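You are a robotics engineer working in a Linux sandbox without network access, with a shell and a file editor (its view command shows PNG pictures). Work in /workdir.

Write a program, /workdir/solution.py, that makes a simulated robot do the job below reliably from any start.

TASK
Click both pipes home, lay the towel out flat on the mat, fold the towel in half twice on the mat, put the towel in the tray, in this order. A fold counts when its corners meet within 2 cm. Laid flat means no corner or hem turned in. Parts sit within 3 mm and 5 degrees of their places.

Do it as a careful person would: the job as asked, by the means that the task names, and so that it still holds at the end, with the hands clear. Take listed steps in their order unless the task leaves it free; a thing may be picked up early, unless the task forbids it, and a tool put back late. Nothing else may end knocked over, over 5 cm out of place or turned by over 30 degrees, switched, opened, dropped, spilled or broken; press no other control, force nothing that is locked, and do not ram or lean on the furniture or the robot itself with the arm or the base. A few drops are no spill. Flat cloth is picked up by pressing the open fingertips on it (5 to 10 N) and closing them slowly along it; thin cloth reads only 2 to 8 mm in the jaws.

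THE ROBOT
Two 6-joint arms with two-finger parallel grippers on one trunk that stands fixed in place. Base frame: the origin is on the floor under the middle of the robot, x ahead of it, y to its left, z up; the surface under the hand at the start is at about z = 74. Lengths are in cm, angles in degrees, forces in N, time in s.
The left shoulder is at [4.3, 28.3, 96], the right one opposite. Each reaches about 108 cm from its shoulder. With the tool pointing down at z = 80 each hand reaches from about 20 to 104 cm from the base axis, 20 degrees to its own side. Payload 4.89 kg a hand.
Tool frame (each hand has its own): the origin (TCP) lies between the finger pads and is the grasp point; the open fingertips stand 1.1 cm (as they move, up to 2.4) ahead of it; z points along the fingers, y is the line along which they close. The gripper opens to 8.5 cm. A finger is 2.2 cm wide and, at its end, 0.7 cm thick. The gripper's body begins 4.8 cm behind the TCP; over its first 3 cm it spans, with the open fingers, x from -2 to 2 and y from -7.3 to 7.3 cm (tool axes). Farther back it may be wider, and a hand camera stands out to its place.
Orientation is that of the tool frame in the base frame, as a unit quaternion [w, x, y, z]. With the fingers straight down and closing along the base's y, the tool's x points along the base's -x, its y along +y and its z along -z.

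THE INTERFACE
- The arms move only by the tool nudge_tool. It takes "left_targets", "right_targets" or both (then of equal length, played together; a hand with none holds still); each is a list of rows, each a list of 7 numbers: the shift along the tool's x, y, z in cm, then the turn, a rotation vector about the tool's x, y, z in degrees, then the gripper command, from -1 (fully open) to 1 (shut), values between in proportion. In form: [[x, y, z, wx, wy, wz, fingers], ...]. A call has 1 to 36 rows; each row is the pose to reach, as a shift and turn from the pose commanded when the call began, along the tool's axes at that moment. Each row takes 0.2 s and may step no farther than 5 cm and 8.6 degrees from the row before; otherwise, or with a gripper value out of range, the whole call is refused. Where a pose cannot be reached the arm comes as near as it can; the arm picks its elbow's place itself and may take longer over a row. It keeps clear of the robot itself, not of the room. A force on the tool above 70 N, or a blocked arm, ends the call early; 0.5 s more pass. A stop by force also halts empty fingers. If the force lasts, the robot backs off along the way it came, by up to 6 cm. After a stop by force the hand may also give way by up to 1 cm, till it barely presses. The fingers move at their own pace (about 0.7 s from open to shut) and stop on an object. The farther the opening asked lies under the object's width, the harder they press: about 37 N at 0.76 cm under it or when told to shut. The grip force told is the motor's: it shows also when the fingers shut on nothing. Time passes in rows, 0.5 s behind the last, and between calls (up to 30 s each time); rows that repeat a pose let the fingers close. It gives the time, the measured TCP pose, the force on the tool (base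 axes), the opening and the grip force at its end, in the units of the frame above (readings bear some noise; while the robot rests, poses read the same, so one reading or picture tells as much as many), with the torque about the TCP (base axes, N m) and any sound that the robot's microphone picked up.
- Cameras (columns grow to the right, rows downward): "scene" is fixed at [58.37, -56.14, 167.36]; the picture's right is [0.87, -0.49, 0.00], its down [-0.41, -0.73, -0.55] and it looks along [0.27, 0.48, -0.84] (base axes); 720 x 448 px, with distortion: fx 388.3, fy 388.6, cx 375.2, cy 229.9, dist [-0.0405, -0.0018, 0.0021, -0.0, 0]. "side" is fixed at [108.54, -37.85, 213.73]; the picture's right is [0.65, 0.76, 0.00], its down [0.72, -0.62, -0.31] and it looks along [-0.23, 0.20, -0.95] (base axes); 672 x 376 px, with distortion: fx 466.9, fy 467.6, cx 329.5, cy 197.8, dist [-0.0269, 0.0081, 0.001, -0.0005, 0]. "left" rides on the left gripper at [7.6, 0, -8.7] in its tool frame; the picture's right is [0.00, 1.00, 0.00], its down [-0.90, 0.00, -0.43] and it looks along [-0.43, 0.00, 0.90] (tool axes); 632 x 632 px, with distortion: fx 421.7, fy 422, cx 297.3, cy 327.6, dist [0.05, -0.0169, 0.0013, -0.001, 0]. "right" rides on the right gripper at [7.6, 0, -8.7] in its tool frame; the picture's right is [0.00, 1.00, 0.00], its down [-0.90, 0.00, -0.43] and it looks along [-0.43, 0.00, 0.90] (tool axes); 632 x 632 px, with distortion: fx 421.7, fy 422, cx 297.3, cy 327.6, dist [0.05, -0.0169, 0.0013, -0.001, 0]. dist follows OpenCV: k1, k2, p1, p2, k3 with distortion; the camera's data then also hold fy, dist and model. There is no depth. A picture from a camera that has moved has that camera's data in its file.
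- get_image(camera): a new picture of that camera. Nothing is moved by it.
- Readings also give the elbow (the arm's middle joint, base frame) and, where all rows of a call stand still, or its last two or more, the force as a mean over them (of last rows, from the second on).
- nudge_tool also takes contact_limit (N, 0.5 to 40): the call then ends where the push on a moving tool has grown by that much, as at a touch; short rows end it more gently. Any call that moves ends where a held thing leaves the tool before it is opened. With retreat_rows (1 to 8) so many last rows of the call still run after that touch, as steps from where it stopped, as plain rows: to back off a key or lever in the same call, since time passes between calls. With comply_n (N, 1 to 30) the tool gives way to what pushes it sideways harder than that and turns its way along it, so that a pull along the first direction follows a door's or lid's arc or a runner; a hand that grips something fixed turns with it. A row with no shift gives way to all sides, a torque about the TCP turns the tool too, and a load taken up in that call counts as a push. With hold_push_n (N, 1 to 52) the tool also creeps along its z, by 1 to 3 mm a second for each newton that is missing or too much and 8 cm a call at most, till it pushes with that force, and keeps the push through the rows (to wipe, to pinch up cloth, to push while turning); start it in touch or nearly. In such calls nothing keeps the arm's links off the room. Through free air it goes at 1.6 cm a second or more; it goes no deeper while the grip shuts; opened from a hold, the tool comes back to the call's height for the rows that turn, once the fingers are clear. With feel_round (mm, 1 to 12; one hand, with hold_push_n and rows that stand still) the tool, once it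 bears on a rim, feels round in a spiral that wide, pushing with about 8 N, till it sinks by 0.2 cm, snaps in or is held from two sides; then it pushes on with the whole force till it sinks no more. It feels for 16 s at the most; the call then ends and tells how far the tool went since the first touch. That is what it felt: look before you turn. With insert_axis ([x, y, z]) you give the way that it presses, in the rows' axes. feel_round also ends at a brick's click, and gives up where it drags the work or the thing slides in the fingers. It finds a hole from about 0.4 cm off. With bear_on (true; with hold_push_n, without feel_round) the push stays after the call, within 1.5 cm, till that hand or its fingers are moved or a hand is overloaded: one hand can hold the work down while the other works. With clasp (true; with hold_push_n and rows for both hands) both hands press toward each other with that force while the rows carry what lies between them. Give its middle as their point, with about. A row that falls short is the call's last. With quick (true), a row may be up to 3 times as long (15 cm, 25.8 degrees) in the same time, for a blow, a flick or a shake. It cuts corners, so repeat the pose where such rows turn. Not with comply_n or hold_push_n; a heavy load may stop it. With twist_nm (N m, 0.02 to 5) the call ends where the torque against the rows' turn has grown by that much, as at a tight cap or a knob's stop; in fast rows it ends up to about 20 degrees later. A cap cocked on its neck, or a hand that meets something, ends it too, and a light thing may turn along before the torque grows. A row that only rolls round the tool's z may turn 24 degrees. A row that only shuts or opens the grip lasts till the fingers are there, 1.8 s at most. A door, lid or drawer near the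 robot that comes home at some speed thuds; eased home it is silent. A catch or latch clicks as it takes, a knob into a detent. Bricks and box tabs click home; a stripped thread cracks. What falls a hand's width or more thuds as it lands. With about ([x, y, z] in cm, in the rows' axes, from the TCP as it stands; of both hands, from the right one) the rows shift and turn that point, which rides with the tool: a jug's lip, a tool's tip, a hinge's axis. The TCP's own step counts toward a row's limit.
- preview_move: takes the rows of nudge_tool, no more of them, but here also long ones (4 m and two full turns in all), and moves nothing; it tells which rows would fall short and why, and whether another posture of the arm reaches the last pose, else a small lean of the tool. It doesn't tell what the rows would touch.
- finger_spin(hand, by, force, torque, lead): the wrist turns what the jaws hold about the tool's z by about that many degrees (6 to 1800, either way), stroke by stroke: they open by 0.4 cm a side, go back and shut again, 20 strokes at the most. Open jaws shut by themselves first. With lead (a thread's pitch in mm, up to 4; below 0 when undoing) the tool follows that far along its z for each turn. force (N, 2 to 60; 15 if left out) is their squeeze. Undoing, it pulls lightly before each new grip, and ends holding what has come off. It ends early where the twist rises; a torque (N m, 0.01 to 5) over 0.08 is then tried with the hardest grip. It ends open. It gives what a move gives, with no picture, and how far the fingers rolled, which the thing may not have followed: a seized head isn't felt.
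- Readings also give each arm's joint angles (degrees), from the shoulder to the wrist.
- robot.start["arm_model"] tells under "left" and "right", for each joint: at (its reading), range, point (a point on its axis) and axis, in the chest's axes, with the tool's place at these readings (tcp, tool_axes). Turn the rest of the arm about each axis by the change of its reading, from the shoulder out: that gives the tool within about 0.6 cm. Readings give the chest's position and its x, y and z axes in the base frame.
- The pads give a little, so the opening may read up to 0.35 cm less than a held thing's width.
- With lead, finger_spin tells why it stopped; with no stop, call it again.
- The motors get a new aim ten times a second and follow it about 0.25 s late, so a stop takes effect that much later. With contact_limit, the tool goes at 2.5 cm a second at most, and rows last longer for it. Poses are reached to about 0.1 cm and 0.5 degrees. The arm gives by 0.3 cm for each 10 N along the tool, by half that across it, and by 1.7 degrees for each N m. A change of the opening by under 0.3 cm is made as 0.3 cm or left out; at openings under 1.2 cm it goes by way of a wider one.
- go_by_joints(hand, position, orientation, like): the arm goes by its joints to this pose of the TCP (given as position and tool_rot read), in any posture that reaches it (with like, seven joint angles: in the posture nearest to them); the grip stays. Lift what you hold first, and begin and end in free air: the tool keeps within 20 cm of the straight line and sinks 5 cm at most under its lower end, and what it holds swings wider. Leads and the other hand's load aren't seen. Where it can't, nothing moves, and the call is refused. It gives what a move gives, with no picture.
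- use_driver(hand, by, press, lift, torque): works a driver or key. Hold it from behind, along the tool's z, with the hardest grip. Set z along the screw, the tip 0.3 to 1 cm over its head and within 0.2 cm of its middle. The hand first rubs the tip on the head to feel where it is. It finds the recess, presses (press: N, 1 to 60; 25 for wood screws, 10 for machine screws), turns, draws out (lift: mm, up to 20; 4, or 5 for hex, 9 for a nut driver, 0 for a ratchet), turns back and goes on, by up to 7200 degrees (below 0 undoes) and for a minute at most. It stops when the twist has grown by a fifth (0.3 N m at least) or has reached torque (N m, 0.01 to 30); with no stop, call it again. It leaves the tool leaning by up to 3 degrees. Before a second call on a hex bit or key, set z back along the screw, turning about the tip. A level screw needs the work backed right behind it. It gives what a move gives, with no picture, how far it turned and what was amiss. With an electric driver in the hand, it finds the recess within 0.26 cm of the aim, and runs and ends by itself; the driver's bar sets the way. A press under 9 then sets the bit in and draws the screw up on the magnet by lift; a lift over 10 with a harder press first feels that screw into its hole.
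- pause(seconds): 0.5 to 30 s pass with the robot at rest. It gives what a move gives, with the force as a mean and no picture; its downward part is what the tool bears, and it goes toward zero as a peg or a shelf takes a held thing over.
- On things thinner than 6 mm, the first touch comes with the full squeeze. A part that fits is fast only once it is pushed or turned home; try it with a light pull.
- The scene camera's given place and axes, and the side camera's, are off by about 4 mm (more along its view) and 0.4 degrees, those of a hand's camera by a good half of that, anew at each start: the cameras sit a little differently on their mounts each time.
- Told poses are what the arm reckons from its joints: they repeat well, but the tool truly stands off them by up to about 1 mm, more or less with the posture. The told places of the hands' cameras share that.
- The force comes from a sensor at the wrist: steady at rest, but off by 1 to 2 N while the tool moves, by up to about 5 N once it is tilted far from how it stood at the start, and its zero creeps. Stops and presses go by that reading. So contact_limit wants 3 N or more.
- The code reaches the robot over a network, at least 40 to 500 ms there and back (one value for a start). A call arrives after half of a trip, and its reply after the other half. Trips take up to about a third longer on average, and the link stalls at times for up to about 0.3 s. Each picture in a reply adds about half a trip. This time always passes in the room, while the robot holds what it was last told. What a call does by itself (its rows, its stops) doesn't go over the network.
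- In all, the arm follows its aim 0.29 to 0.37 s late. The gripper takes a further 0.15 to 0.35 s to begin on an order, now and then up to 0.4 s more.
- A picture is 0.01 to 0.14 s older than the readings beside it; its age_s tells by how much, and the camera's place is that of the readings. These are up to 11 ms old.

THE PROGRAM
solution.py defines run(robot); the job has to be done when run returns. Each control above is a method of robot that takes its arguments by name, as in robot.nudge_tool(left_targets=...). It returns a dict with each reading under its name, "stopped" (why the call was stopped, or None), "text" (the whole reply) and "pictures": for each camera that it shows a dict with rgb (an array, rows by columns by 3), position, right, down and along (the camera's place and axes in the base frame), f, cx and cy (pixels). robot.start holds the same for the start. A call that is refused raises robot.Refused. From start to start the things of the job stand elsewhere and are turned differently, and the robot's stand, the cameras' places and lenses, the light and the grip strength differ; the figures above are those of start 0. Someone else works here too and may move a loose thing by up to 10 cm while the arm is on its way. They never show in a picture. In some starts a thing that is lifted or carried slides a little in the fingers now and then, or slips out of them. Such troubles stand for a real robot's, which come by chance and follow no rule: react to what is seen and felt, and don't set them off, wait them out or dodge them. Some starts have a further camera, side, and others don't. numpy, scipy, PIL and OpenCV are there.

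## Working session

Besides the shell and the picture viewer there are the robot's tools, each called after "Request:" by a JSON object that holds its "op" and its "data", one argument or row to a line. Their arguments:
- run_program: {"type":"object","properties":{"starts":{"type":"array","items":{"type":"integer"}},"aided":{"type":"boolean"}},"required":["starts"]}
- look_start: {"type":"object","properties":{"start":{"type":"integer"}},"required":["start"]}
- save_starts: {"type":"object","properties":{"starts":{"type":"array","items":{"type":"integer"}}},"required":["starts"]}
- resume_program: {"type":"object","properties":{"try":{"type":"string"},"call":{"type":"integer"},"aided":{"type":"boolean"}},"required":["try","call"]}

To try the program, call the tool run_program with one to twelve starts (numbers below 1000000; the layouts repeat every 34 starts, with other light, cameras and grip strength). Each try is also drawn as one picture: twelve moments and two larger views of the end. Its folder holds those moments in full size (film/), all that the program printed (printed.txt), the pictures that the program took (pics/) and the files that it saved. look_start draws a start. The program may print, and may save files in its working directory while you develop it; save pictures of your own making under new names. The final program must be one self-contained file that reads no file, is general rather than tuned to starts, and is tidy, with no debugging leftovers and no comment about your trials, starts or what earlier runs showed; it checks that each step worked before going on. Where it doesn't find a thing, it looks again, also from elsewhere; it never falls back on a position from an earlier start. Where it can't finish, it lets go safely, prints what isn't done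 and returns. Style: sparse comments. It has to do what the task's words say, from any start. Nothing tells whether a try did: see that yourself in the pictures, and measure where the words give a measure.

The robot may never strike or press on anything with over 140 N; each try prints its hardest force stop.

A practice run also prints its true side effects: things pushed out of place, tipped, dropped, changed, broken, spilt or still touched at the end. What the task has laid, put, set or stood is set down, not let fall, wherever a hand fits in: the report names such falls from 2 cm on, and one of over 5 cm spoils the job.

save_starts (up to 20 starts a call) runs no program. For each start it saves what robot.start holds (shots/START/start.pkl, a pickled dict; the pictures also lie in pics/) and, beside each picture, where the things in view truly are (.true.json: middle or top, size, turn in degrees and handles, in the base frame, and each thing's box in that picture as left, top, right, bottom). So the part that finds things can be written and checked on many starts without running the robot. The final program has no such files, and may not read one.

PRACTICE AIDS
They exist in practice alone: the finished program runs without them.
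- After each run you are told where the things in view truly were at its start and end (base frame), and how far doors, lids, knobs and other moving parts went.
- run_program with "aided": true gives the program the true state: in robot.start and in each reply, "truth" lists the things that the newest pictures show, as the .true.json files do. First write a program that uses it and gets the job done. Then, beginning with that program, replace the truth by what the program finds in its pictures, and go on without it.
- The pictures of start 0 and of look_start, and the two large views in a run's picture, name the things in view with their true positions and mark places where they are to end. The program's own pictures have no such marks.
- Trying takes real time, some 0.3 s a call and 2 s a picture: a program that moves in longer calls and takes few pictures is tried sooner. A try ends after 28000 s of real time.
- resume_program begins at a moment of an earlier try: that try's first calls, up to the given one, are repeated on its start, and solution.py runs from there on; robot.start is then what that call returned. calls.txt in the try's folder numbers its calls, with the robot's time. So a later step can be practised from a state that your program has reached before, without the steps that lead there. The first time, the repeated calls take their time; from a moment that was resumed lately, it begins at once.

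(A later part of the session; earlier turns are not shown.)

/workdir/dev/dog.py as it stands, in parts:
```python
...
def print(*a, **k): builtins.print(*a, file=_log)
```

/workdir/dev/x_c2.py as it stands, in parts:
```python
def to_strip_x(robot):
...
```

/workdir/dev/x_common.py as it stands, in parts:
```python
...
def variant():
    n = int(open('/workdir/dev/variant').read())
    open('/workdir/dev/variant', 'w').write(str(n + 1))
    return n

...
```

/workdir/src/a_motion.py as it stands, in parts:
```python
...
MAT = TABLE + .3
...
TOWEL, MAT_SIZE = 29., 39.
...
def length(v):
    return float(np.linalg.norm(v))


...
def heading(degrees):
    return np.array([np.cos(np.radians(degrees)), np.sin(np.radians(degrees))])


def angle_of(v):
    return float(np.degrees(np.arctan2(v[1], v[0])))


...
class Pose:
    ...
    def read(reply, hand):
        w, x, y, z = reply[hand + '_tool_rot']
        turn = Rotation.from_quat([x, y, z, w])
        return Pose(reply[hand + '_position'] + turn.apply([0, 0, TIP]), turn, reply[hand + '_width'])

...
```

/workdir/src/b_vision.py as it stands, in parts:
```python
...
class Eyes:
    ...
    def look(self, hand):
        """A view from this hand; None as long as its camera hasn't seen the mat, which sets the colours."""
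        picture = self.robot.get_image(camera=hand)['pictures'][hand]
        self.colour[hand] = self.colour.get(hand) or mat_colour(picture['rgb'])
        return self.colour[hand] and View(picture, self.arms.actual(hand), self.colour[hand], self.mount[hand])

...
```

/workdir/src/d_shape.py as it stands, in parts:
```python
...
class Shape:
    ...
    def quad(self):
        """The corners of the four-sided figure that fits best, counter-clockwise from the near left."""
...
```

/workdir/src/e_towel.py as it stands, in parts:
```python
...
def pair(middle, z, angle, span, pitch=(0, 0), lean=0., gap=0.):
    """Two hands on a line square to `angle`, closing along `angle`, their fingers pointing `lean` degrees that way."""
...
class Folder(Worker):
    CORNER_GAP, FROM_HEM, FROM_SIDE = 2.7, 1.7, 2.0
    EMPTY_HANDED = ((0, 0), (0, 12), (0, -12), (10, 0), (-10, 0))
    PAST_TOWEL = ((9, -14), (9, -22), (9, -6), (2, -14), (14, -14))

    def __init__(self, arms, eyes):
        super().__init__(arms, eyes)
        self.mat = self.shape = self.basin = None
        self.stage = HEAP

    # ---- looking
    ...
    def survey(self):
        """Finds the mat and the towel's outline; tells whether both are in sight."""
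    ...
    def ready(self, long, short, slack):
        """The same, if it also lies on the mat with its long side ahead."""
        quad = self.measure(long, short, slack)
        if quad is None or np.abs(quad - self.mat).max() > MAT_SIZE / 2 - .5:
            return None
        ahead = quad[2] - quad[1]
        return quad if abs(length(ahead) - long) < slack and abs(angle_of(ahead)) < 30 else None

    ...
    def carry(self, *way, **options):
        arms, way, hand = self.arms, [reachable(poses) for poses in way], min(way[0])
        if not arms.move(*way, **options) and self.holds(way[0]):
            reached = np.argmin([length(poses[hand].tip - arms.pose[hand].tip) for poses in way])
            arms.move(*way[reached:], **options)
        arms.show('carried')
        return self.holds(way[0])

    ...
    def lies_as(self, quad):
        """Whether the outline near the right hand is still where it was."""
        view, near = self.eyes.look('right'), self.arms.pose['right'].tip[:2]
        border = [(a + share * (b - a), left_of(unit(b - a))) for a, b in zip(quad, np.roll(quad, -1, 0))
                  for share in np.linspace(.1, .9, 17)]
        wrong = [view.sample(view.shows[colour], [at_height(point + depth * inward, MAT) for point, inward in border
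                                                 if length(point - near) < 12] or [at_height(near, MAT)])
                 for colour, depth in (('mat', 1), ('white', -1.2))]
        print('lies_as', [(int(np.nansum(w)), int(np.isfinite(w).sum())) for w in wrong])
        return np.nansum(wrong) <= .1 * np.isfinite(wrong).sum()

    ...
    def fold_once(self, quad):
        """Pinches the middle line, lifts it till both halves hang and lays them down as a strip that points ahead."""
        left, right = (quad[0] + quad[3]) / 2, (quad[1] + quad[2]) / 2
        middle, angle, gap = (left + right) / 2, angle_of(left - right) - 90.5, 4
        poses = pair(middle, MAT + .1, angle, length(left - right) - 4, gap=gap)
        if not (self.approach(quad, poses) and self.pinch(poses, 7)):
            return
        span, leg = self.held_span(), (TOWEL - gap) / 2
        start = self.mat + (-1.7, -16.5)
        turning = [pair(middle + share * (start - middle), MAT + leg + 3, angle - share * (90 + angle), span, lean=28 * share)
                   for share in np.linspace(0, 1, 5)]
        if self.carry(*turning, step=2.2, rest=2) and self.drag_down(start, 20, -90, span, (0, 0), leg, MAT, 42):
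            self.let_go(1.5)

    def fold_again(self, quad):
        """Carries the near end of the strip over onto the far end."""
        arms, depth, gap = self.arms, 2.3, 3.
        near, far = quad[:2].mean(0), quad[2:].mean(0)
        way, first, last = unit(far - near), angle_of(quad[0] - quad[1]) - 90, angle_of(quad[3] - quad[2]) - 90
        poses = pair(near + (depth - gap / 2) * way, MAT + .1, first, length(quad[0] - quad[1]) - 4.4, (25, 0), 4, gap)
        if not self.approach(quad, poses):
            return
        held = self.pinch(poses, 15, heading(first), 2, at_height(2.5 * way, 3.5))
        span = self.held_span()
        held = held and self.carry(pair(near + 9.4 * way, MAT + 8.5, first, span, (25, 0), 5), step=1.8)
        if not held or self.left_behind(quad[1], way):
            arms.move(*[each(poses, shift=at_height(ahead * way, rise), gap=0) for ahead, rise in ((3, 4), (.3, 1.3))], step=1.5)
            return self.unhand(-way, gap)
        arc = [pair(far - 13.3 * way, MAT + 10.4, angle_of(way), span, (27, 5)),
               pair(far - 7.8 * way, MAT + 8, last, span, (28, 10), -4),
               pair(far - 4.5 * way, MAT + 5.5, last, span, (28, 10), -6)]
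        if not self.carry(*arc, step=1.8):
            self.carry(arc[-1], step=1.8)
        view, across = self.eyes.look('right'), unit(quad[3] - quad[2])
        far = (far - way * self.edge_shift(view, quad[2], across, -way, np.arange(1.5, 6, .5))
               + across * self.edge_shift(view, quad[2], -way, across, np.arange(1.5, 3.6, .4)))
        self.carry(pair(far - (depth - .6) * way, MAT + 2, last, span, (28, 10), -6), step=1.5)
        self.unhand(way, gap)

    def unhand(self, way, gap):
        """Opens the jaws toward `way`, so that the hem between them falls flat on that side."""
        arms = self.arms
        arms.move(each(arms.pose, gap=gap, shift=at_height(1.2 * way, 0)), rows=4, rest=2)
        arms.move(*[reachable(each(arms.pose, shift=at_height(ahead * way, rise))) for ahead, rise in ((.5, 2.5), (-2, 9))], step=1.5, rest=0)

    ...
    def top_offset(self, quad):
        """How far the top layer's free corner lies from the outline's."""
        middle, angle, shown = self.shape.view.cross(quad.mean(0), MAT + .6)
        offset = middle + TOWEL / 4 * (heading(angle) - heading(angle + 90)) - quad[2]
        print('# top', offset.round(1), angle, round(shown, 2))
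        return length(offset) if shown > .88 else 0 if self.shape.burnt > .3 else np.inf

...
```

```bash
cd /workdir; for r in 075 076 077; do grep -E '^#|NOT' runs/${r}_start129/log.txt | cut -c1-200; echo; done
```

```text
# pressed [63.2 -8.1 75.1] [63.1 -7.7 74.4] [-0.05, 0.03, -0.04] [-1.51  2.85 13.44]
# CYC hard MISS pre [0.  0.4] hem 0.2 w [0.19, 0.15] top [-0.1 -2.1  1.7] bot [-7.6  3.4 -8.1]
# pressed [63.3 -8.4 75. ] [63.1 -7.8 74.6] [0.01, -0.03, -0.03] [-0.86  2.95 12.93]
# CYC hard MISS pre [-0.2  0.7] hem -0.1 w [0.15, 0.15] top [-0.2 -1.3  2. ] bot [-6.4  4.6 -8.3]

# pressed [63.2 -8.1 75. ] [63.2 -7.7 74.4] [-0.06, 0.03, 0.0] [-1.64  1.38  6.95]
# left shut [63.3 -7.6 75.7] [63.2 -7.4 74.4]
# left up [63.3 -7.8 75.5] [63.2 -7.4 74.4]
# CYC seq MISS pre [0.  0.4] hem 0.2 w [0.19, 0.15] top [-0.1 -2.   1.4] bot [-6.9  4.6 -8.4]
# pressed [63.  -7.8 75.1] [62.8 -6.4 75. ] [0.05, -0.02, -0.05] [-1.83  1.41  7.95]
# left shut [63.  -7.7 75.3] [62.8 -6.4 75. ]
# left up [63.  -7.7 75.3] [62.8 -6.4 75. ]
# CYC seq OK pre [-0.2  1.4] hem 0.0 w [0.19, 0.19] top [-0.2 -2.   1.5] bot [-0.1 -0.   0.2] end [-0.1  2.1 -0.9] [ 0.1 -2.2  1.1]

# pressed [63.3 -8.  75.3] [63.1 -7.7 74.6] [-0.05, 0.1, -0.01] [-1.85  2.3  11.44]
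# CYC C OK pre [0.  0.4] hem 0.2 w [0.56, 0.47] top [-0.2 -1.1  1.6] bot [-0.2 -1.2  0.1] end [-0.1  0.  -1.5] [-0.  -1.2  1.4]
# pressed [63.6 -7.6 75.9] [63.7 -8.  74.7] [0.01, 0.0, -0.06] [-1.27  2.38 11.58]
# CYC C OK pre [ 0.1 -0.5] hem -0.2 w [0.68, 0.53] top [-0.4 -0.9  1.7] bot [-0.2 -1.3  0.4] end [-0.1 -0.3 -1.4] [-0.  -1.1  1.6]
```

```bash
cd /workdir; python3 - <<'EOF'
def sub(path, old, new, count=1):
    s=open(path).read(); assert old in s, (path, old); open(path,'w').write(s.replace(old,new,count))
E='src/e_towel.py'
sub(E,"arms, depth, gap = self.arms, 2.3, 3.","arms, depth, gap = self.arms, self.DEPTH, self.DEPTH + .7")
sub(E,"(25, 0), 4, gap)","(25, 0), 11.5 / gap, gap)")
sub(E,"""        arc = [pair(far - 13.3 * way, MAT + 10.4, angle_of(way), span, (27, 5)),
               pair(far - 7.8 * way, MAT + 8, last, span, (28, 10), -4),
               pair(far - 4.5 * way, MAT + 5.5, last, span, (28, 10), -6)]
""","""        crease, radius = (near + far) / 2, length(far - near) / 2 - depth - self.SLACK
        on_arc = lambda elevation: (crease + radius * heading(elevation)[0] * way, MAT + radius * heading(elevation)[1])
        arc = [pair(*on_arc(83), angle_of(way), span, (27, 5)), pair(*on_arc(50), last, span, (28, 10), -4),
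               pair(*on_arc(29), last, span, (28, 10), -6)]
""")
sub(E,"self.carry(pair(far - (depth - .6) * way, MAT + 2,","self.carry(pair(far - (depth + self.SLACK) * way, MAT + 2,")
sub(E,"        self.unhand(way, gap)\n","        self.eyes.look('right')\n        self.unhand(way, gap)\n")
sub(E,"((3, 4), (.3, 1.3))","((5, 4.5), (gap / 2 + .6, 1.6))")
sub(E,"    EMPTY_HANDED =","    DEPTH, SLACK, SKEW = 2.3, 1., 0\n    EMPTY_HANDED =")
sub(E,"angle_of(left - right) - 90.5, 4\n","angle_of(left - right) - 90.5, 4\n        if self.SKEW:\n            angle = min(angle, angle_of(quad[2] - quad[1]) - self.SKEW)\n")
EOF
cat > dev/x3.py <<'EOF'
def run(robot):
    v = [(2.3, 1., 1.6), (2.9, 1., 0), (2.6, 1., 0)][variant() % 3]
    Folder.DEPTH, Folder.SLACK, Folder.SKEW = v; print('# V', v)
    f = to_strip_x(robot)
    if f is None: return
    for i in range(3):
        f.survey(); q = f.ready(TOWEL, TOWEL / 2, 1.6)
        if q is None: break
        f.fold_again(q); Folder.DEPTH = 2.9
    f.top_offset(f.shape.quad())
EOF
cat > dev/s2.py <<'EOF'
import sys,glob,re,ast,numpy as np
np.set_printoptions(precision=1,suppress=True)
for d in sorted(glob.glob(f'/workdir/runs/{sys.argv[1]}_start*')):
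    out=[]; C=None; on=False; tip=None
    for l in open(d+'/log.txt'):
        m=re.search(r"towel \((\[\[.*?\]\])",l)
        if m:
            C=np.array(ast.literal_eval(m.group(1)))
            if on and tip is not None and tip[2]<77 and tip[0]>80: out.append(f'held tip-far {tip[0]-C[3,0]:.1f} moved {C[3,0]-C0[3,0]:.1f} up {C[1,2]-tip[2]:.1f}/{C[2,2]-tip[2]:.1f}'); tip=None
        m=re.search(r"^carried.* r (\[.*?\])",l)
        if m: tip=np.array(ast.literal_eval(m.group(1)))
        if l.startswith('measure'):
            a=float(l.split('area')[1])
            if 380<a<500: on=True; C0=C; t=f'pre {(C[2]-C[1])[:2]} z{C[2,2]}'
            elif a<=380 and on:
                D=max(np.linalg.norm(a-b) for a in C for b in C); t=f'SQ {D:.1f} moved {C[3,0]-C0[3,0]:.1f} '+' '.join(str(v) for v in (C-C[3])[:3])+' strays'+re.search(r'strays (\[.*?\])',l).group(1)
            else: continue
            if not out or out[-1]!=t: out.append(t)
        if on and l.startswith('pinched'): out.append('w'+'/'.join(re.findall(r' w([\d.]+)',l)))
        if l.startswith('left behind') and float(l.split()[2])>0: out.append('LB'+l.split()[2])
        if 'NOT ARR' in l: out.append(l.strip()[:80])
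        if l.startswith(('# V','# top','# lay out 1','# lay out 2')): out.append(l.strip()[2:40])
    print(d[-3:],*out)
EOF
echo 0 > dev/variant; dev/mk.sh 1500 src/[a-y]_*.py dev/hook.py dev/x_common.py dev/x_c2.py dev/x3.py
```

```text
(no output)
```

Request:
{"op": "run_program", "data": {
  "starts": [112,113,114,115,116,117,118,119,120,121,122,123],
  "aided": true
}}

```text
start 112: the program ran to its end; ended at 204 s after 96 calls; force stops 0; side effects: none; picture: runs/078_start112/film.png
truly, at the start (base frame, cm): overflow pipe middle [95.1, -25.3, 76.6], turned -178.0 degrees; overflow pipe middle [95.3, -32.3, 76.6], turned -178.0 degrees; towel middle [77.6, 34.7, 75.7], its own corners [[74.4, 43.0, 74.1], [81.9, 38.4, 74.1], [79.9, 20.9, 74.5], [66.4, 36.3, 74.2]], 32% lying open; mat top [79.0, 1.7, 74.3], turned -90.0 degrees; wet tray top [73.1, -32.8, 74.4], turned -90.0 degrees; tray middle [76.0, -32.8, 75.4], turned -90.0 degrees; pipe holder middle [95.2, -28.8, 74.8], turned -88.0 degrees
truly, at the end (base frame, cm): overflow pipe middle [95.1, -25.3, 76.6], turned -178.0 degrees; overflow pipe middle [95.3, -32.3, 76.6], turned -178.0 degrees; towel middle [86.0, -0.6, 74.8], its own corners [[92.1, -7.8, 74.9], [94.1, -7.3, 74.4], [93.5, -7.0, 75.1], [91.9, -7.5, 74.4]], 27% lying open; mat top [79.0, 1.7, 74.3], turned -90.0 degrees; wet tray top [73.1, -32.8, 74.4], turned -90.0 degrees

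start 113: the program ran to its end; ended at 181 s after 95 calls; force stops 0; side effects: none; picture: runs/078_start113/film.png
truly, at the start (base frame, cm): overflow pipe middle [95.5, -29.3, 76.6], turned -178.0 degrees; overflow pipe middle [95.7, -36.3, 76.6], turned -178.0 degrees; towel middle [77.6, 34.7, 75.7], its own corners [[74.4, 43.0, 74.1], [81.9, 38.4, 74.1], [79.9, 20.9, 74.5], [66.4, 36.3, 74.2]], 32% lying open; mat top [79.0, 1.7, 74.3], turned -90.0 degrees; wet tray top [73.1, -32.8, 74.4], turned -90.0 degrees; tray middle [76.0, -32.8, 75.4], turned -90.0 degrees; pipe holder middle [95.6, -32.8, 74.8], turned -88.0 degrees
truly, at the end (base frame, cm): overflow pipe middle [95.5, -29.3, 76.6], turned -178.0 degrees; overflow pipe middle [95.7, -36.3, 76.6], turned -178.0 degrees; towel middle [84.7, -0.9, 74.8], its own corners [[91.6, -7.7, 74.8], [91.8, -7.7, 75.1], [90.1, -8.2, 76.8], [91.5, -7.5, 74.4]], 25% lying open; mat top [79.0, 1.7, 74.3], turned -90.0 degrees; wet tray top [73.1, -32.8, 74.4], turned -90.0 degrees

start 114: the program ran to its end; ended at 167 s after 87 calls; force stops 0; side effects: none; picture: runs/078_start114/film.png
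truly, at the start (base frame, cm): overflow pipe middle [97.0, -29.5, 76.6], turned 169.0 degrees; overflow pipe middle [95.6, -36.4, 76.6], turned 169.0 degrees; towel middle [77.6, 34.7, 75.7], its own corners [[74.4, 43.0, 74.1], [81.9, 38.4, 74.1], [79.9, 20.9, 74.5], [66.4, 36.4, 74.2]], 32% lying open; mat top [79.0, 1.7, 74.3], turned -90.0 degrees; wet tray top [73.2, -32.8, 74.4], turned -90.0 degrees; tray middle [76.0, -32.8, 75.4], turned -90.0 degrees
truly, at the end (base frame, cm): overflow pipe middle [97.0, -29.5, 76.6], turned 169.0 degrees; overflow pipe middle [95.6, -36.4, 76.6], turned 169.0 degrees; towel middle [83.9, -0.2, 74.7], its own corners [[91.2, -7.4, 75.0], [91.3, -6.2, 75.1], [90.4, -6.0, 75.2], [91.1, -7.2, 74.4]], 27% lying open; mat top [79.0, 1.7, 74.3], turned -90.0 degrees; wet tray top [73.2, -32.8, 74.4], turned -90.0 degrees

start 115: the program ran to its end; ended at 169 s after 87 calls; force stops 0; side effects: none; picture: runs/078_start115/film.png
truly, at the start (base frame, cm): overflow pipe middle [95.4, -29.6, 76.6], turned 176.0 degrees; overflow pipe middle [94.9, -36.5, 76.6], turned 176.0 degrees; towel middle [77.6, 34.7, 75.7], its own corners [[74.4, 43.0, 74.1], [81.9, 38.4, 74.1], [79.9, 20.9, 74.5], [66.4, 36.4, 74.2]], 32% lying open; mat top [79.0, 1.7, 74.3], turned -90.0 degrees; wet tray top [73.2, -32.8, 74.4], turned -90.0 degrees; tray middle [76.0, -32.8, 75.4], turned -90.0 degrees
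truly, at the end (base frame, cm): overflow pipe middle [95.4, -29.6, 76.6], turned 176.0 degrees; overflow pipe middle [94.9, -36.5, 76.6], turned 176.0 degrees; towel middle [85.4, -1.3, 74.8], its own corners [[91.4, -8.1, 74.6], [93.6, -8.2, 74.4], [91.1, -8.3, 75.2], [91.3, -7.9, 74.4]], 27% lying open; mat top [79.0, 1.7, 74.3], turned -90.0 degrees; wet tray top [73.2, -32.8, 74.4], turned -90.0 degrees

start 116: the program ran to its end; ended at 206 s after 96 calls; force stops 0; side effects: none; picture: runs/078_start116/film.png
truly, at the start (base frame, cm): overflow pipe middle [96.2, -23.7, 76.6], turned 178.0 degrees; overflow pipe middle [96.0, -30.7, 76.6], turned 178.0 degrees; towel middle [77.6, 34.7, 75.7], its own corners [[74.4, 43.0, 74.1], [81.9, 38.4, 74.1], [79.9, 20.9, 74.5], [66.4, 36.3, 74.2]], 32% lying open; mat top [79.0, 1.7, 74.3], turned -90.0 degrees; wet tray top [73.1, -32.8, 74.4], turned -90.0 degrees
truly, at the end (base frame, cm): overflow pipe middle [96.2, -23.7, 76.6], turned 178.0 degrees; overflow pipe middle [96.0, -30.7, 76.6], turned 178.0 degrees; towel middle [85.8, -0.7, 74.7], its own corners [[91.8, -7.7, 74.9], [93.7, -7.5, 74.4], [93.1, -7.5, 74.9], [91.7, -7.4, 74.4]], 28% lying open; mat top [79.0, 1.7, 74.3], turned -90.0 degrees; wet tray top [73.1, -32.8, 74.4], turned -90.0 degrees

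start 117: the program ran to its end; ended at 204 s after 96 calls; force stops 0; side effects: none; picture: runs/078_start117/film.png
truly, at the start (base frame, cm): overflow pipe middle [97.0, -29.0, 76.6], turned 174.0 degrees; overflow pipe middle [96.2, -36.0, 76.6], turned 174.0 degrees; towel middle [77.6, 34.7, 75.7], its own corners [[74.4, 43.0, 74.1], [81.9, 38.4, 74.1], [79.9, 20.9, 74.5], [66.4, 36.4, 74.2]], 32% lying open; mat top [79.0, 1.7, 74.3], turned -90.0 degrees; wet tray top [73.2, -32.8, 74.4], turned -90.0 degrees; tray middle [76.0, -32.8, 75.4], turned -90.0 degrees
truly, at the end (base frame, cm): overflow pipe middle [97.0, -29.0, 76.6], turned 174.0 degrees; overflow pipe middle [96.2, -36.0, 76.6], turned 174.0 degrees; towel middle [85.7, -1.1, 74.8], its own corners [[91.6, -8.2, 74.8], [93.5, -8.0, 74.4], [92.8, -7.5, 75.7], [91.5, -8.1, 74.4]], 27% lying open; mat top [79.0, 1.7, 74.3], turned -90.0 degrees; wet tray top [73.2, -32.8, 74.4], turned -90.0 degrees

start 118: the program ran to its end; ended at 173 s after 87 calls; force stops 0; side effects: none; picture: runs/078_start118/film.png
truly, at the start (base frame, cm): overflow pipe middle [96.6, -27.7, 76.6], turned 171.0 degrees; overflow pipe middle [95.5, -34.6, 76.6], turned 171.0 degrees; towel middle [77.6, 34.7, 75.7], its own corners [[74.4, 43.0, 74.1], [81.9, 38.4, 74.1], [79.9, 20.9, 74.5], [66.4, 36.3, 74.2]], 32% lying open; mat top [79.0, 1.7, 74.3], turned -90.0 degrees; wet tray top [73.1, -32.8, 74.4], turned -90.0 degrees
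truly, at the end (base frame, cm): overflow pipe middle [96.6, -27.7, 76.6], turned 171.0 degrees; overflow pipe middle [95.5, -34.6, 76.6], turned 171.0 degrees; towel middle [86.5, -0.1, 74.7], its own corners [[91.6, -8.2, 75.1], [93.5, -7.3, 74.5], [93.1, -6.8, 74.9], [91.6, -8.1, 74.6]], 27% lying open; mat top [79.0, 1.7, 74.3], turned -90.0 degrees; wet tray top [73.1, -32.8, 74.4], turned -90.0 degrees

start 119: the program ran to its end; ended at 191 s after 87 calls; force stops 0; side effects: none; picture: runs/078_start119/film.png
truly, at the start (base frame, cm): overflow pipe middle [96.2, -29.9, 76.6], turned 172.0 degrees; overflow pipe middle [95.2, -36.9, 76.6], turned 172.0 degrees; towel middle [77.6, 34.7, 75.7], its own corners [[74.4, 43.0, 74.1], [81.9, 38.4, 74.1], [79.9, 20.9, 74.5], [66.4, 36.3, 74.2]], 32% lying open; mat top [79.0, 1.7, 74.3], turned -90.0 degrees; wet tray top [73.1, -32.8, 74.4], turned -90.0 degrees; tray middle [76.0, -32.8, 75.4], turned -90.0 degrees; pipe holder middle [95.7, -33.4, 74.8], turned -98.0 degrees
truly, at the end (base frame, cm): overflow pipe middle [96.2, -29.9, 76.6], turned 172.0 degrees; overflow pipe middle [95.2, -36.9, 76.6], turned 172.0 degrees; towel middle [84.6, -0.3, 74.8], its own corners [[91.3, -7.5, 74.7], [92.2, -7.6, 74.8], [90.8, -6.0, 75.2], [91.0, -7.2, 74.5]], 25% lying open; mat top [79.0, 1.7, 74.3], turned -90.0 degrees; wet tray top [73.1, -32.8, 74.4], turned -90.0 degrees

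start 120: the program ran to its end; ended at 188 s after 86 calls; force stops 0; side effects: none; picture: runs/078_start120/film.png
truly, at the start (base frame, cm): overflow pipe middle [97.2, -28.2, 76.6], turned 176.0 degrees; overflow pipe middle [96.7, -35.2, 76.6], turned 176.0 degrees; towel middle [77.6, 34.7, 75.7], its own corners [[74.4, 43.0, 74.1], [81.9, 38.4, 74.1], [79.9, 20.9, 74.5], [66.4, 36.3, 74.2]], 32% lying open; mat top [79.0, 1.7, 74.3], turned -90.0 degrees; wet tray top [73.1, -32.8, 74.4], turned -90.0 degrees
truly, at the end (base frame, cm): overflow pipe middle [97.2, -28.2, 76.6], turned 176.0 degrees; overflow pipe middle [96.7, -35.2, 76.6], turned 176.0 degrees; towel middle [85.0, -1.4, 74.8], its own corners [[92.6, -8.1, 75.2], [92.4, -8.2, 75.3], [91.3, -7.9, 75.9], [92.6, -7.9, 74.9]], 26% lying open; mat top [79.0, 1.7, 74.3], turned -90.0 degrees; wet tray top [73.1, -32.8, 74.4], turned -90.0 degrees

start 121: the program ran to its end; ended at 193 s after 95 calls; force stops 0; side effects: none; picture: runs/078_start121/film.png
truly, at the start (base frame, cm): overflow pipe middle [94.8, -23.2, 76.6], turned -174.0 degrees; overflow pipe middle [95.6, -30.2, 76.6], turned -174.0 degrees; towel middle [77.6, 34.7, 75.7], its own corners [[74.4, 43.0, 74.1], [81.9, 38.4, 74.1], [79.9, 20.9, 74.5], [66.4, 36.3, 74.2]], 32% lying open; mat top [79.0, 1.7, 74.3], turned -90.0 degrees; wet tray top [73.1, -32.8, 74.4], turned -90.0 degrees
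truly, at the end (base frame, cm): overflow pipe middle [94.8, -23.2, 76.6], turned -174.0 degrees; overflow pipe middle [95.6, -30.2, 76.6], turned -174.0 degrees; towel middle [85.4, -0.8, 74.8], its own corners [[91.9, -8.2, 74.9], [93.6, -7.2, 74.4], [92.1, -6.4, 75.1], [91.8, -8.0, 74.5]], 27% lying open; mat top [79.0, 1.7, 74.3], turned -90.0 degrees; wet tray top [73.1, -32.8, 74.4], turned -90.0 degrees

start 122: the program ran to its end; ended at 191 s after 96 calls; force stops 0; side effects: none; picture: runs/078_start122/film.png
truly, at the start (base frame, cm): overflow pipe middle [95.2, -25.3, 76.6], turned -160.0 degrees; overflow pipe middle [97.6, -31.9, 76.6], turned -160.0 degrees; towel middle [77.6, 34.7, 75.7], its own corners [[74.4, 43.0, 74.1], [81.9, 38.4, 74.1], [79.9, 20.9, 74.5], [66.4, 36.3, 74.2]], 32% lying open; mat top [79.0, 1.7, 74.3], turned -90.0 degrees; wet tray top [73.1, -32.8, 74.4], turned -90.0 degrees; tray middle [76.0, -32.8, 75.4], turned -90.0 degrees; pipe holder middle [96.4, -28.6, 74.8], turned -70.0 degrees
truly, at the end (base frame, cm): overflow pipe middle [95.2, -25.3, 76.6], turned -160.0 degrees; overflow pipe middle [97.6, -31.9, 76.6], turned -160.0 degrees; towel middle [85.1, -0.8, 74.8], its own corners [[92.2, -7.8, 75.0], [92.4, -7.5, 75.1], [91.6, -7.0, 76.1], [92.0, -7.7, 74.7]], 26% lying open; mat top [79.0, 1.7, 74.3], turned -90.0 degrees; wet tray top [73.1, -32.8, 74.4], turned -90.0 degrees

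start 123: the program ran to its end; ended at 215 s after 95 calls; force stops 0; side effects: none; picture: runs/078_start123/film.png
truly, at the start (base frame, cm): overflow pipe middle [96.7, -26.7, 76.6], turned 170.0 degrees; overflow pipe middle [95.5, -33.6, 76.6], turned 170.0 degrees; towel middle [77.6, 34.7, 75.7], its own corners [[74.4, 43.0, 74.1], [81.9, 38.4, 74.1], [79.9, 20.9, 74.5], [66.4, 36.3, 74.2]], 32% lying open; mat top [79.0, 1.7, 74.3], turned -90.0 degrees; wet tray top [73.1, -32.8, 74.4], turned -90.0 degrees; tray middle [76.0, -32.8, 75.4], turned -90.0 degrees; pipe holder middle [96.1, -30.2, 74.8], turned -100.0 degrees
truly, at the end (base frame, cm): overflow pipe middle [96.7, -26.7, 76.6], turned 170.0 degrees; overflow pipe middle [95.5, -33.6, 76.6], turned 170.0 degrees; towel middle [85.7, 0.3, 74.8], its own corners [[91.6, -7.4, 74.6], [92.8, -6.8, 74.4], [92.2, -6.6, 74.8], [91.6, -7.1, 74.4]], 26% lying open; mat top [79.0, 1.7, 74.3], turned -90.0 degrees; wet tray top [73.1, -32.8, 74.4], turned -90.0 degrees
```

```bash
cd /workdir; python3 dev/s2.py 078 | sort -k3,3
```

```text
115 V (2.3, 1.0, 1.6) pre [-0.2  0.2] z74.8 w0.23/0.27 held tip-far -3.6 moved -0.3 up 1.2/1.2 SQ 2.6 moved -0.3 [ 0.1 -0.2  0.2] [ 2.3 -0.3  0. ] [-0.2 -0.4  0.8] strays[1.  0.9] top [ 0.1 -0.6] -2 0.96
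116 V (2.3, 1.0, 1.6) pre [-0.1  0.3] z74.7 w0.23/0.23 held tip-far -3.4 moved -0.3 up 1.6/0.9 SQ 2.0 moved -0.3 [ 0.1 -0.3  0.5] [ 2.  -0.1  0. ] [ 1.4 -0.1  0.5] strays[0.4 0.1] top [ 0.2 -0.3] 0 1.0
117 V (2.3, 1.0, 1.6) pre [-0.2  0.1] z74.7 w0.16/0.24 held tip-far -3.4 moved -0.4 up 1.3/0.9 SQ 2.0 moved -0.5 [ 0.1 -0.1  0.4] [2.  0.1 0. ] [1.3 0.6 1.3] strays[0.9 0.4] top [ 0.7 -0.2] -2 0.93
120 V (2.3, 1.0, 1.6) pre [-0.1  0.3] z74.8 w0.16/0.27 held tip-far -3.3 moved 0.2 up 1.1/0.9 SQ 1.6 moved 0.3 [ 0.  -0.2  0.3] [-0.2 -0.3  0.4] [-1.3  0.   1. ] strays[0.5 0.2] top [-0.6 -0.6] 0 0.98
114 V (2.6, 1.0, 0) pre [-0.2  0.5] z74.5 w0.2/0.28 held tip-far -3.9 moved -0.3 up 1.5/0.8 SQ 1.6 moved -0.4 [ 0.1 -0.2  0.6] [0.2 1.  0.7] [-0.7  1.2  0.8] strays[0.9 0.3] top [0.2 0.5] 4 1.0
118 V (2.6, 1.0, 0) pre [-0.6  0.5] z74.9 w0.28/0.24 held tip-far -2.6 moved -1.3 up 1.1/1.0 SQ 2.2 moved -1.3 [ 0.  -0.1  0.5] [ 1.9  0.8 -0.1] [1.5 1.3 0.3] strays[1.1 0.1] top [0.6 0.9] -4 1.0
119 V (2.6, 1.0, 0) pre [-0.2  0.2] z74.8 w0.2/0.23 held tip-far -3.3 moved -0.5 up 1.2/1.1 SQ 2.2 moved -0.4 [ 0.3 -0.3  0.2] [ 1.2 -0.4  0.3] [-0.2  1.2  0.7] strays[1.4 0.2] top [-0.7 -0.1] -2 0.94
121 V (2.6, 1.0, 0) pre [-0.3  0.6] z74.6 w0.24/0.27 held tip-far -3.5 moved -0.3 up 1.3/1.1 SQ 2.0 moved -0.3 [ 0.1 -0.2  0.4] [ 1.8  0.8 -0.1] [0.3 1.6 0.6] strays[1.  0.3] top [-1.1  0.3] 0 0.98
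112 V (2.9, 1.0, 0) pre [-0.6  0.4] z74.9 w0.45/0.32 held tip-far -3.7 moved -0.2 up 2.5/1.0 SQ 2.2 moved -0.1 [ 0.2 -0.3  0.5] [2.2 0.2 0. ] [1.6 0.5 0.7] strays[0.6 0.2] top [-0.1 -0.2] 0 1.0
113 V (2.9, 1.0, 0) pre [-0.3  0.3] z74.6 w0.44/0.61 held tip-far -4.2 moved -0.3 up 1.7/-0.5 SQ 2.9 moved -0.3 [ 0.1 -0.2  0.4] [ 0.3 -0.2  0.7] [-1.4 -0.7  2.4] strays[0.7 0.2] top [-0.8 -0.6] -4 1.0
122 V (2.9, 1.0, 0) pre [-0.3  0.3] z74.7 w0.2/0.24 held tip-far -3.7 moved -0.1 up 1.3/0.9 SQ 1.6 moved -0.1 [ 0.2 -0.1  0.3] [0.4 0.2 0.4] [-0.4  0.7  1.4] strays[0.7 0.2] top [-0.2  0.3] 2 1.0
123 V (2.9, 1.0, 0) NOT ARRIVED 174.4 None {'left': [0.1, -1.7, -1.7], 'right': [0.0, -0.0, 0.0]} pre [-0.4  0.5] z74.9 w0.44/0.25 held tip-far -3.3 moved -1.0 up 1.1/1.0 SQ 1.4 moved -0.9 [ 0.  -0.3  0.2] [1.2 0.3 0. ] [0.6 0.5 0.4] strays[0.9 0.1] top [-0.1  0.1] -4 1.0
```

```bash
cd /workdir; wc -l src/*; cat src/a_motion.py
```

```text
  212 src/a_motion.py
  250 src/b_vision.py
  150 src/c_pipes.py
  147 src/d_shape.py
  479 src/e_towel.py
   21 src/f_main.py
 1259 total
"""Click two pipes into a tray, lay out a towel, fold it twice and put it in the tray. Lengths in cm."""
from itertools import combinations

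import cv2
import numpy as np
from scipy.ndimage import gaussian_filter1d, maximum_filter1d, minimum_filter1d
from scipy.optimize import least_squares
from scipy.spatial.transform import Rotation

HANDS = ('left', 'right')
SIDE = {'left': 1, 'right': -1}
OTHER = {'left': 'right', 'right': 'left'}
UP = np.array([0., 0., 1.])
TIP = 2.4
WIDE = 8.5

TABLE = 74.0
MAT = TABLE + .3
TRAY_FLOOR, TRAY_RIM = TABLE + .4, TABLE + 2.8
PIPE_RADIUS, PIPE_BORE, PIPE_LENGTH, PIPE_TOP = 1.1, .85, 4., TABLE + 4.6
SOCKET_RADIUS, SOCKET_TOP, SOCKET_SPACING = 1.4, TABLE + 2.1, 10.
SOCKETS_TO_BASIN = 13.9
TOWEL, MAT_SIZE = 29., 39.


class GiveUp(Exception):
    pass


# ---------------------------------------------------------------- geometry

def length(v):
    return float(np.linalg.norm(v))


def unit(v):
    return np.asarray(v, float) / max(length(v), 1e-9)


def heading(degrees):
    return np.array([np.cos(np.radians(degrees)), np.sin(np.radians(degrees))])


def angle_of(v):
    return float(np.degrees(np.arctan2(v[1], v[0])))


def wrap(degrees, period=360):
    return (degrees + period / 2) % period - period / 2


def left_of(v):
    return np.array([-v[1], v[0]])


def at_height(xy, z):
    return np.array([xy[0], xy[1], z], float)


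def nearest(places, to, within):
    best = min(places, key=lambda p: length(p - to), default=None)
    return best if best is not None and length(best - to) < within else None


class Pose:
    """Where the shut fingertips would be, how the tool is turned, and the opening."""

    def __init__(self, tip, turn, gap):
        self.tip, self.turn, self.gap = np.array(tip, float), turn, float(gap)

    @staticmethod
    def down(tip, yaw=0., pitch=0., gap=WIDE):
        return Pose(tip, Rotation.from_euler('yz', [180 - pitch, yaw], degrees=True), gap)

    @staticmethod
    def read(reply, hand):
        w, x, y, z = reply[hand + '_tool_rot']
        turn = Rotation.from_quat([x, y, z, w])
        return Pose(reply[hand + '_position'] + turn.apply([0, 0, TIP]), turn, reply[hand + '_width'])

    def but(self, shift=(0, 0, 0), lean=(0, 0), tip=None, gap=None):
        """The same pose shifted, or with the fingers pointing `lean` degrees along a level direction."""
        tilt = Rotation.from_rotvec([lean[1], -lean[0], 0], degrees=True)
        tip = self.tip if tip is None else np.array(tip, float)
        return Pose(tip + shift, tilt * self.turn, self.gap if gap is None else gap)

    def raised(self, by):
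        return self.but(shift=(0, 0, by))

    def towards(self, other, share):
        turn = Rotation.from_rotvec((other.turn * self.turn.inv()).as_rotvec() * share) * self.turn
        return Pose(self.tip + (other.tip - self.tip) * share, turn, self.gap + (other.gap - self.gap) * share)

    @property
    def along(self):
        return self.turn.apply([0, 0, 1])

    @property
    def tcp(self):
        return self.tip - TIP * self.along


def each(poses, **changes):
    return {hand: pose.but(**changes) for hand, pose in poses.items()}


def arm_base(hand):
    return np.array([6., 42. * SIDE[hand], 96.])


def spare_reach(hand, pose):
    """How much farther the arm could stretch at this pose."""
    wrist = pose.tcp - 24.2 * pose.along - arm_base(hand)
    offset = 13.4 * SIDE[hand]
    swing = np.degrees(np.arcsin(np.clip(offset / length(wrist[:2]), -1, 1)))
    across = np.cross(UP, at_height(heading(angle_of(wrist) + swing), 0))
    return 81.7 - length(wrist + offset * across - 10 * unit(np.cross(pose.along, across)))


def in_reach(hand, pose):
    """The pose, with the fingers pointing outward as far as the reach calls for."""
    outward = unit(pose.tip[:2] - arm_base(hand)[:2])
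    options = [pose.but(lean=extra * outward) for extra in range(0, 50, 2)]
    return next((p for p in options if spare_reach(hand, p) >= 1.5), options[-1])


# ---------------------------------------------------------------- arms

class Arms:
    """Moves the hands through poses given in the base frame."""

    def __init__(self, robot):
        self.robot, self.reply = robot, robot.start
        self.pose = {hand: self.actual(hand) for hand in HANDS}
        self.clicks = 0

    def actual(self, hand):
        return Pose.read(self.reply, hand)

    def width(self, hand):
        return self.reply[hand + '_width']

    def force(self, hand):
        return np.array(self.reply.get(hand + '_mean force', self.reply[hand + '_wrist_force']))

    def adopt(self, hand):
        self.pose[hand] = self.actual(hand).but(gap=self.pose[hand].gap)

    def play(self, rows, **options):
        """Sends one pose a row; tells whether the last one was reached without a stop."""
        for first in range(0, len(next(iter(rows.values()))), 36):
            part = {hand: poses[first:first + 36] for hand, poses in rows.items()}
            targets = {}
            for hand, poses in part.items():
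                origin, back = self.pose[hand].tcp, self.pose[hand].turn.inv()
                targets[hand + '_targets'] = [
                    [*back.apply(p.tcp - origin).tolist(), *(back * p.turn).as_rotvec(degrees=True).tolist(),
                     float(np.clip(1 - 2 * p.gap / WIDE, -1, 1))] for p in poses]
            self.reply = self.robot.nudge_tool(**targets, **options)
            self.clicks += any(word in str(self.reply.get('heard')) for word in ('snap', 'click'))
            arrived = not self.reply['stopped']
            for hand, poses in part.items():
                self.pose[hand] = poses[-1]
                miss = length(self.actual(hand).tip - poses[-1].tip)
                twist = np.degrees((self.actual(hand).turn * poses[-1].turn.inv()).magnitude())
                if 'hold_push_n' not in options and (miss > 1.5 or twist > 6):
                    arrived = False
                if not arrived or miss > .25 or 'hold_push_n' in options:
                    self.adopt(hand)
            if not arrived:
                return False
        return True

    def move(self, *goals, step=4.5, rows=1, rest=1, **options):
        """Goes straight through the goals, each a pose for one or both hands."""
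        last = {hand: self.pose[hand] for hand in goals[0]}
        path = {hand: [] for hand in last}
        for goal in goals:
            count = rows
            for hand, pose in goal.items():
                turn = np.degrees((pose.turn * last[hand].turn.inv()).magnitude())
                count = max(count, length(pose.tip - last[hand].tip) / step, turn / 7.5)
            count = int(np.ceil(count - 1e-6))
            for hand, pose in goal.items():
                path[hand] += [last[hand].towards(pose, (i + 1) / count) for i in range(count)]
            last = goal
        return self.play({hand: poses + poses[-1:] * rest for hand, poses in path.items()}, **options)

    def go(self, hand, *way, **options):
        return self.move(*[{hand: pose} for pose in way], **options)

    def settle(self, hand, *way, **options):
        """Goes there and takes out what is left of the error."""
        self.go(hand, *way, **options)
        if length(self.actual(hand).tip - way[-1].tip) > .08:
            self.adopt(hand)
            self.go(hand, way[-1])

    def downward(self, hands):
        return np.mean([self.pose[hand].turn.inv().apply(-UP) for hand in hands], 0).tolist()

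    def push(self, hands, newtons, rows=3, **options):
        here = {hand: self.pose[hand] for hand in hands}
        self.move(here, rows=rows, rest=0, hold_push_n=newtons, insert_axis=self.downward(hands), **options)

    def lift_clear(self, height):
        low = [hand for hand in HANDS if self.pose[hand].tip[2] < height - 1]
        if low:
            self.move({h: in_reach(h, self.pose[h].raised(height - self.pose[h].tip[2])) for h in low}, rest=0)


PARK = {hand: Pose.down((64, 38 * SIDE[hand], 98)) for hand in HANDS}
```

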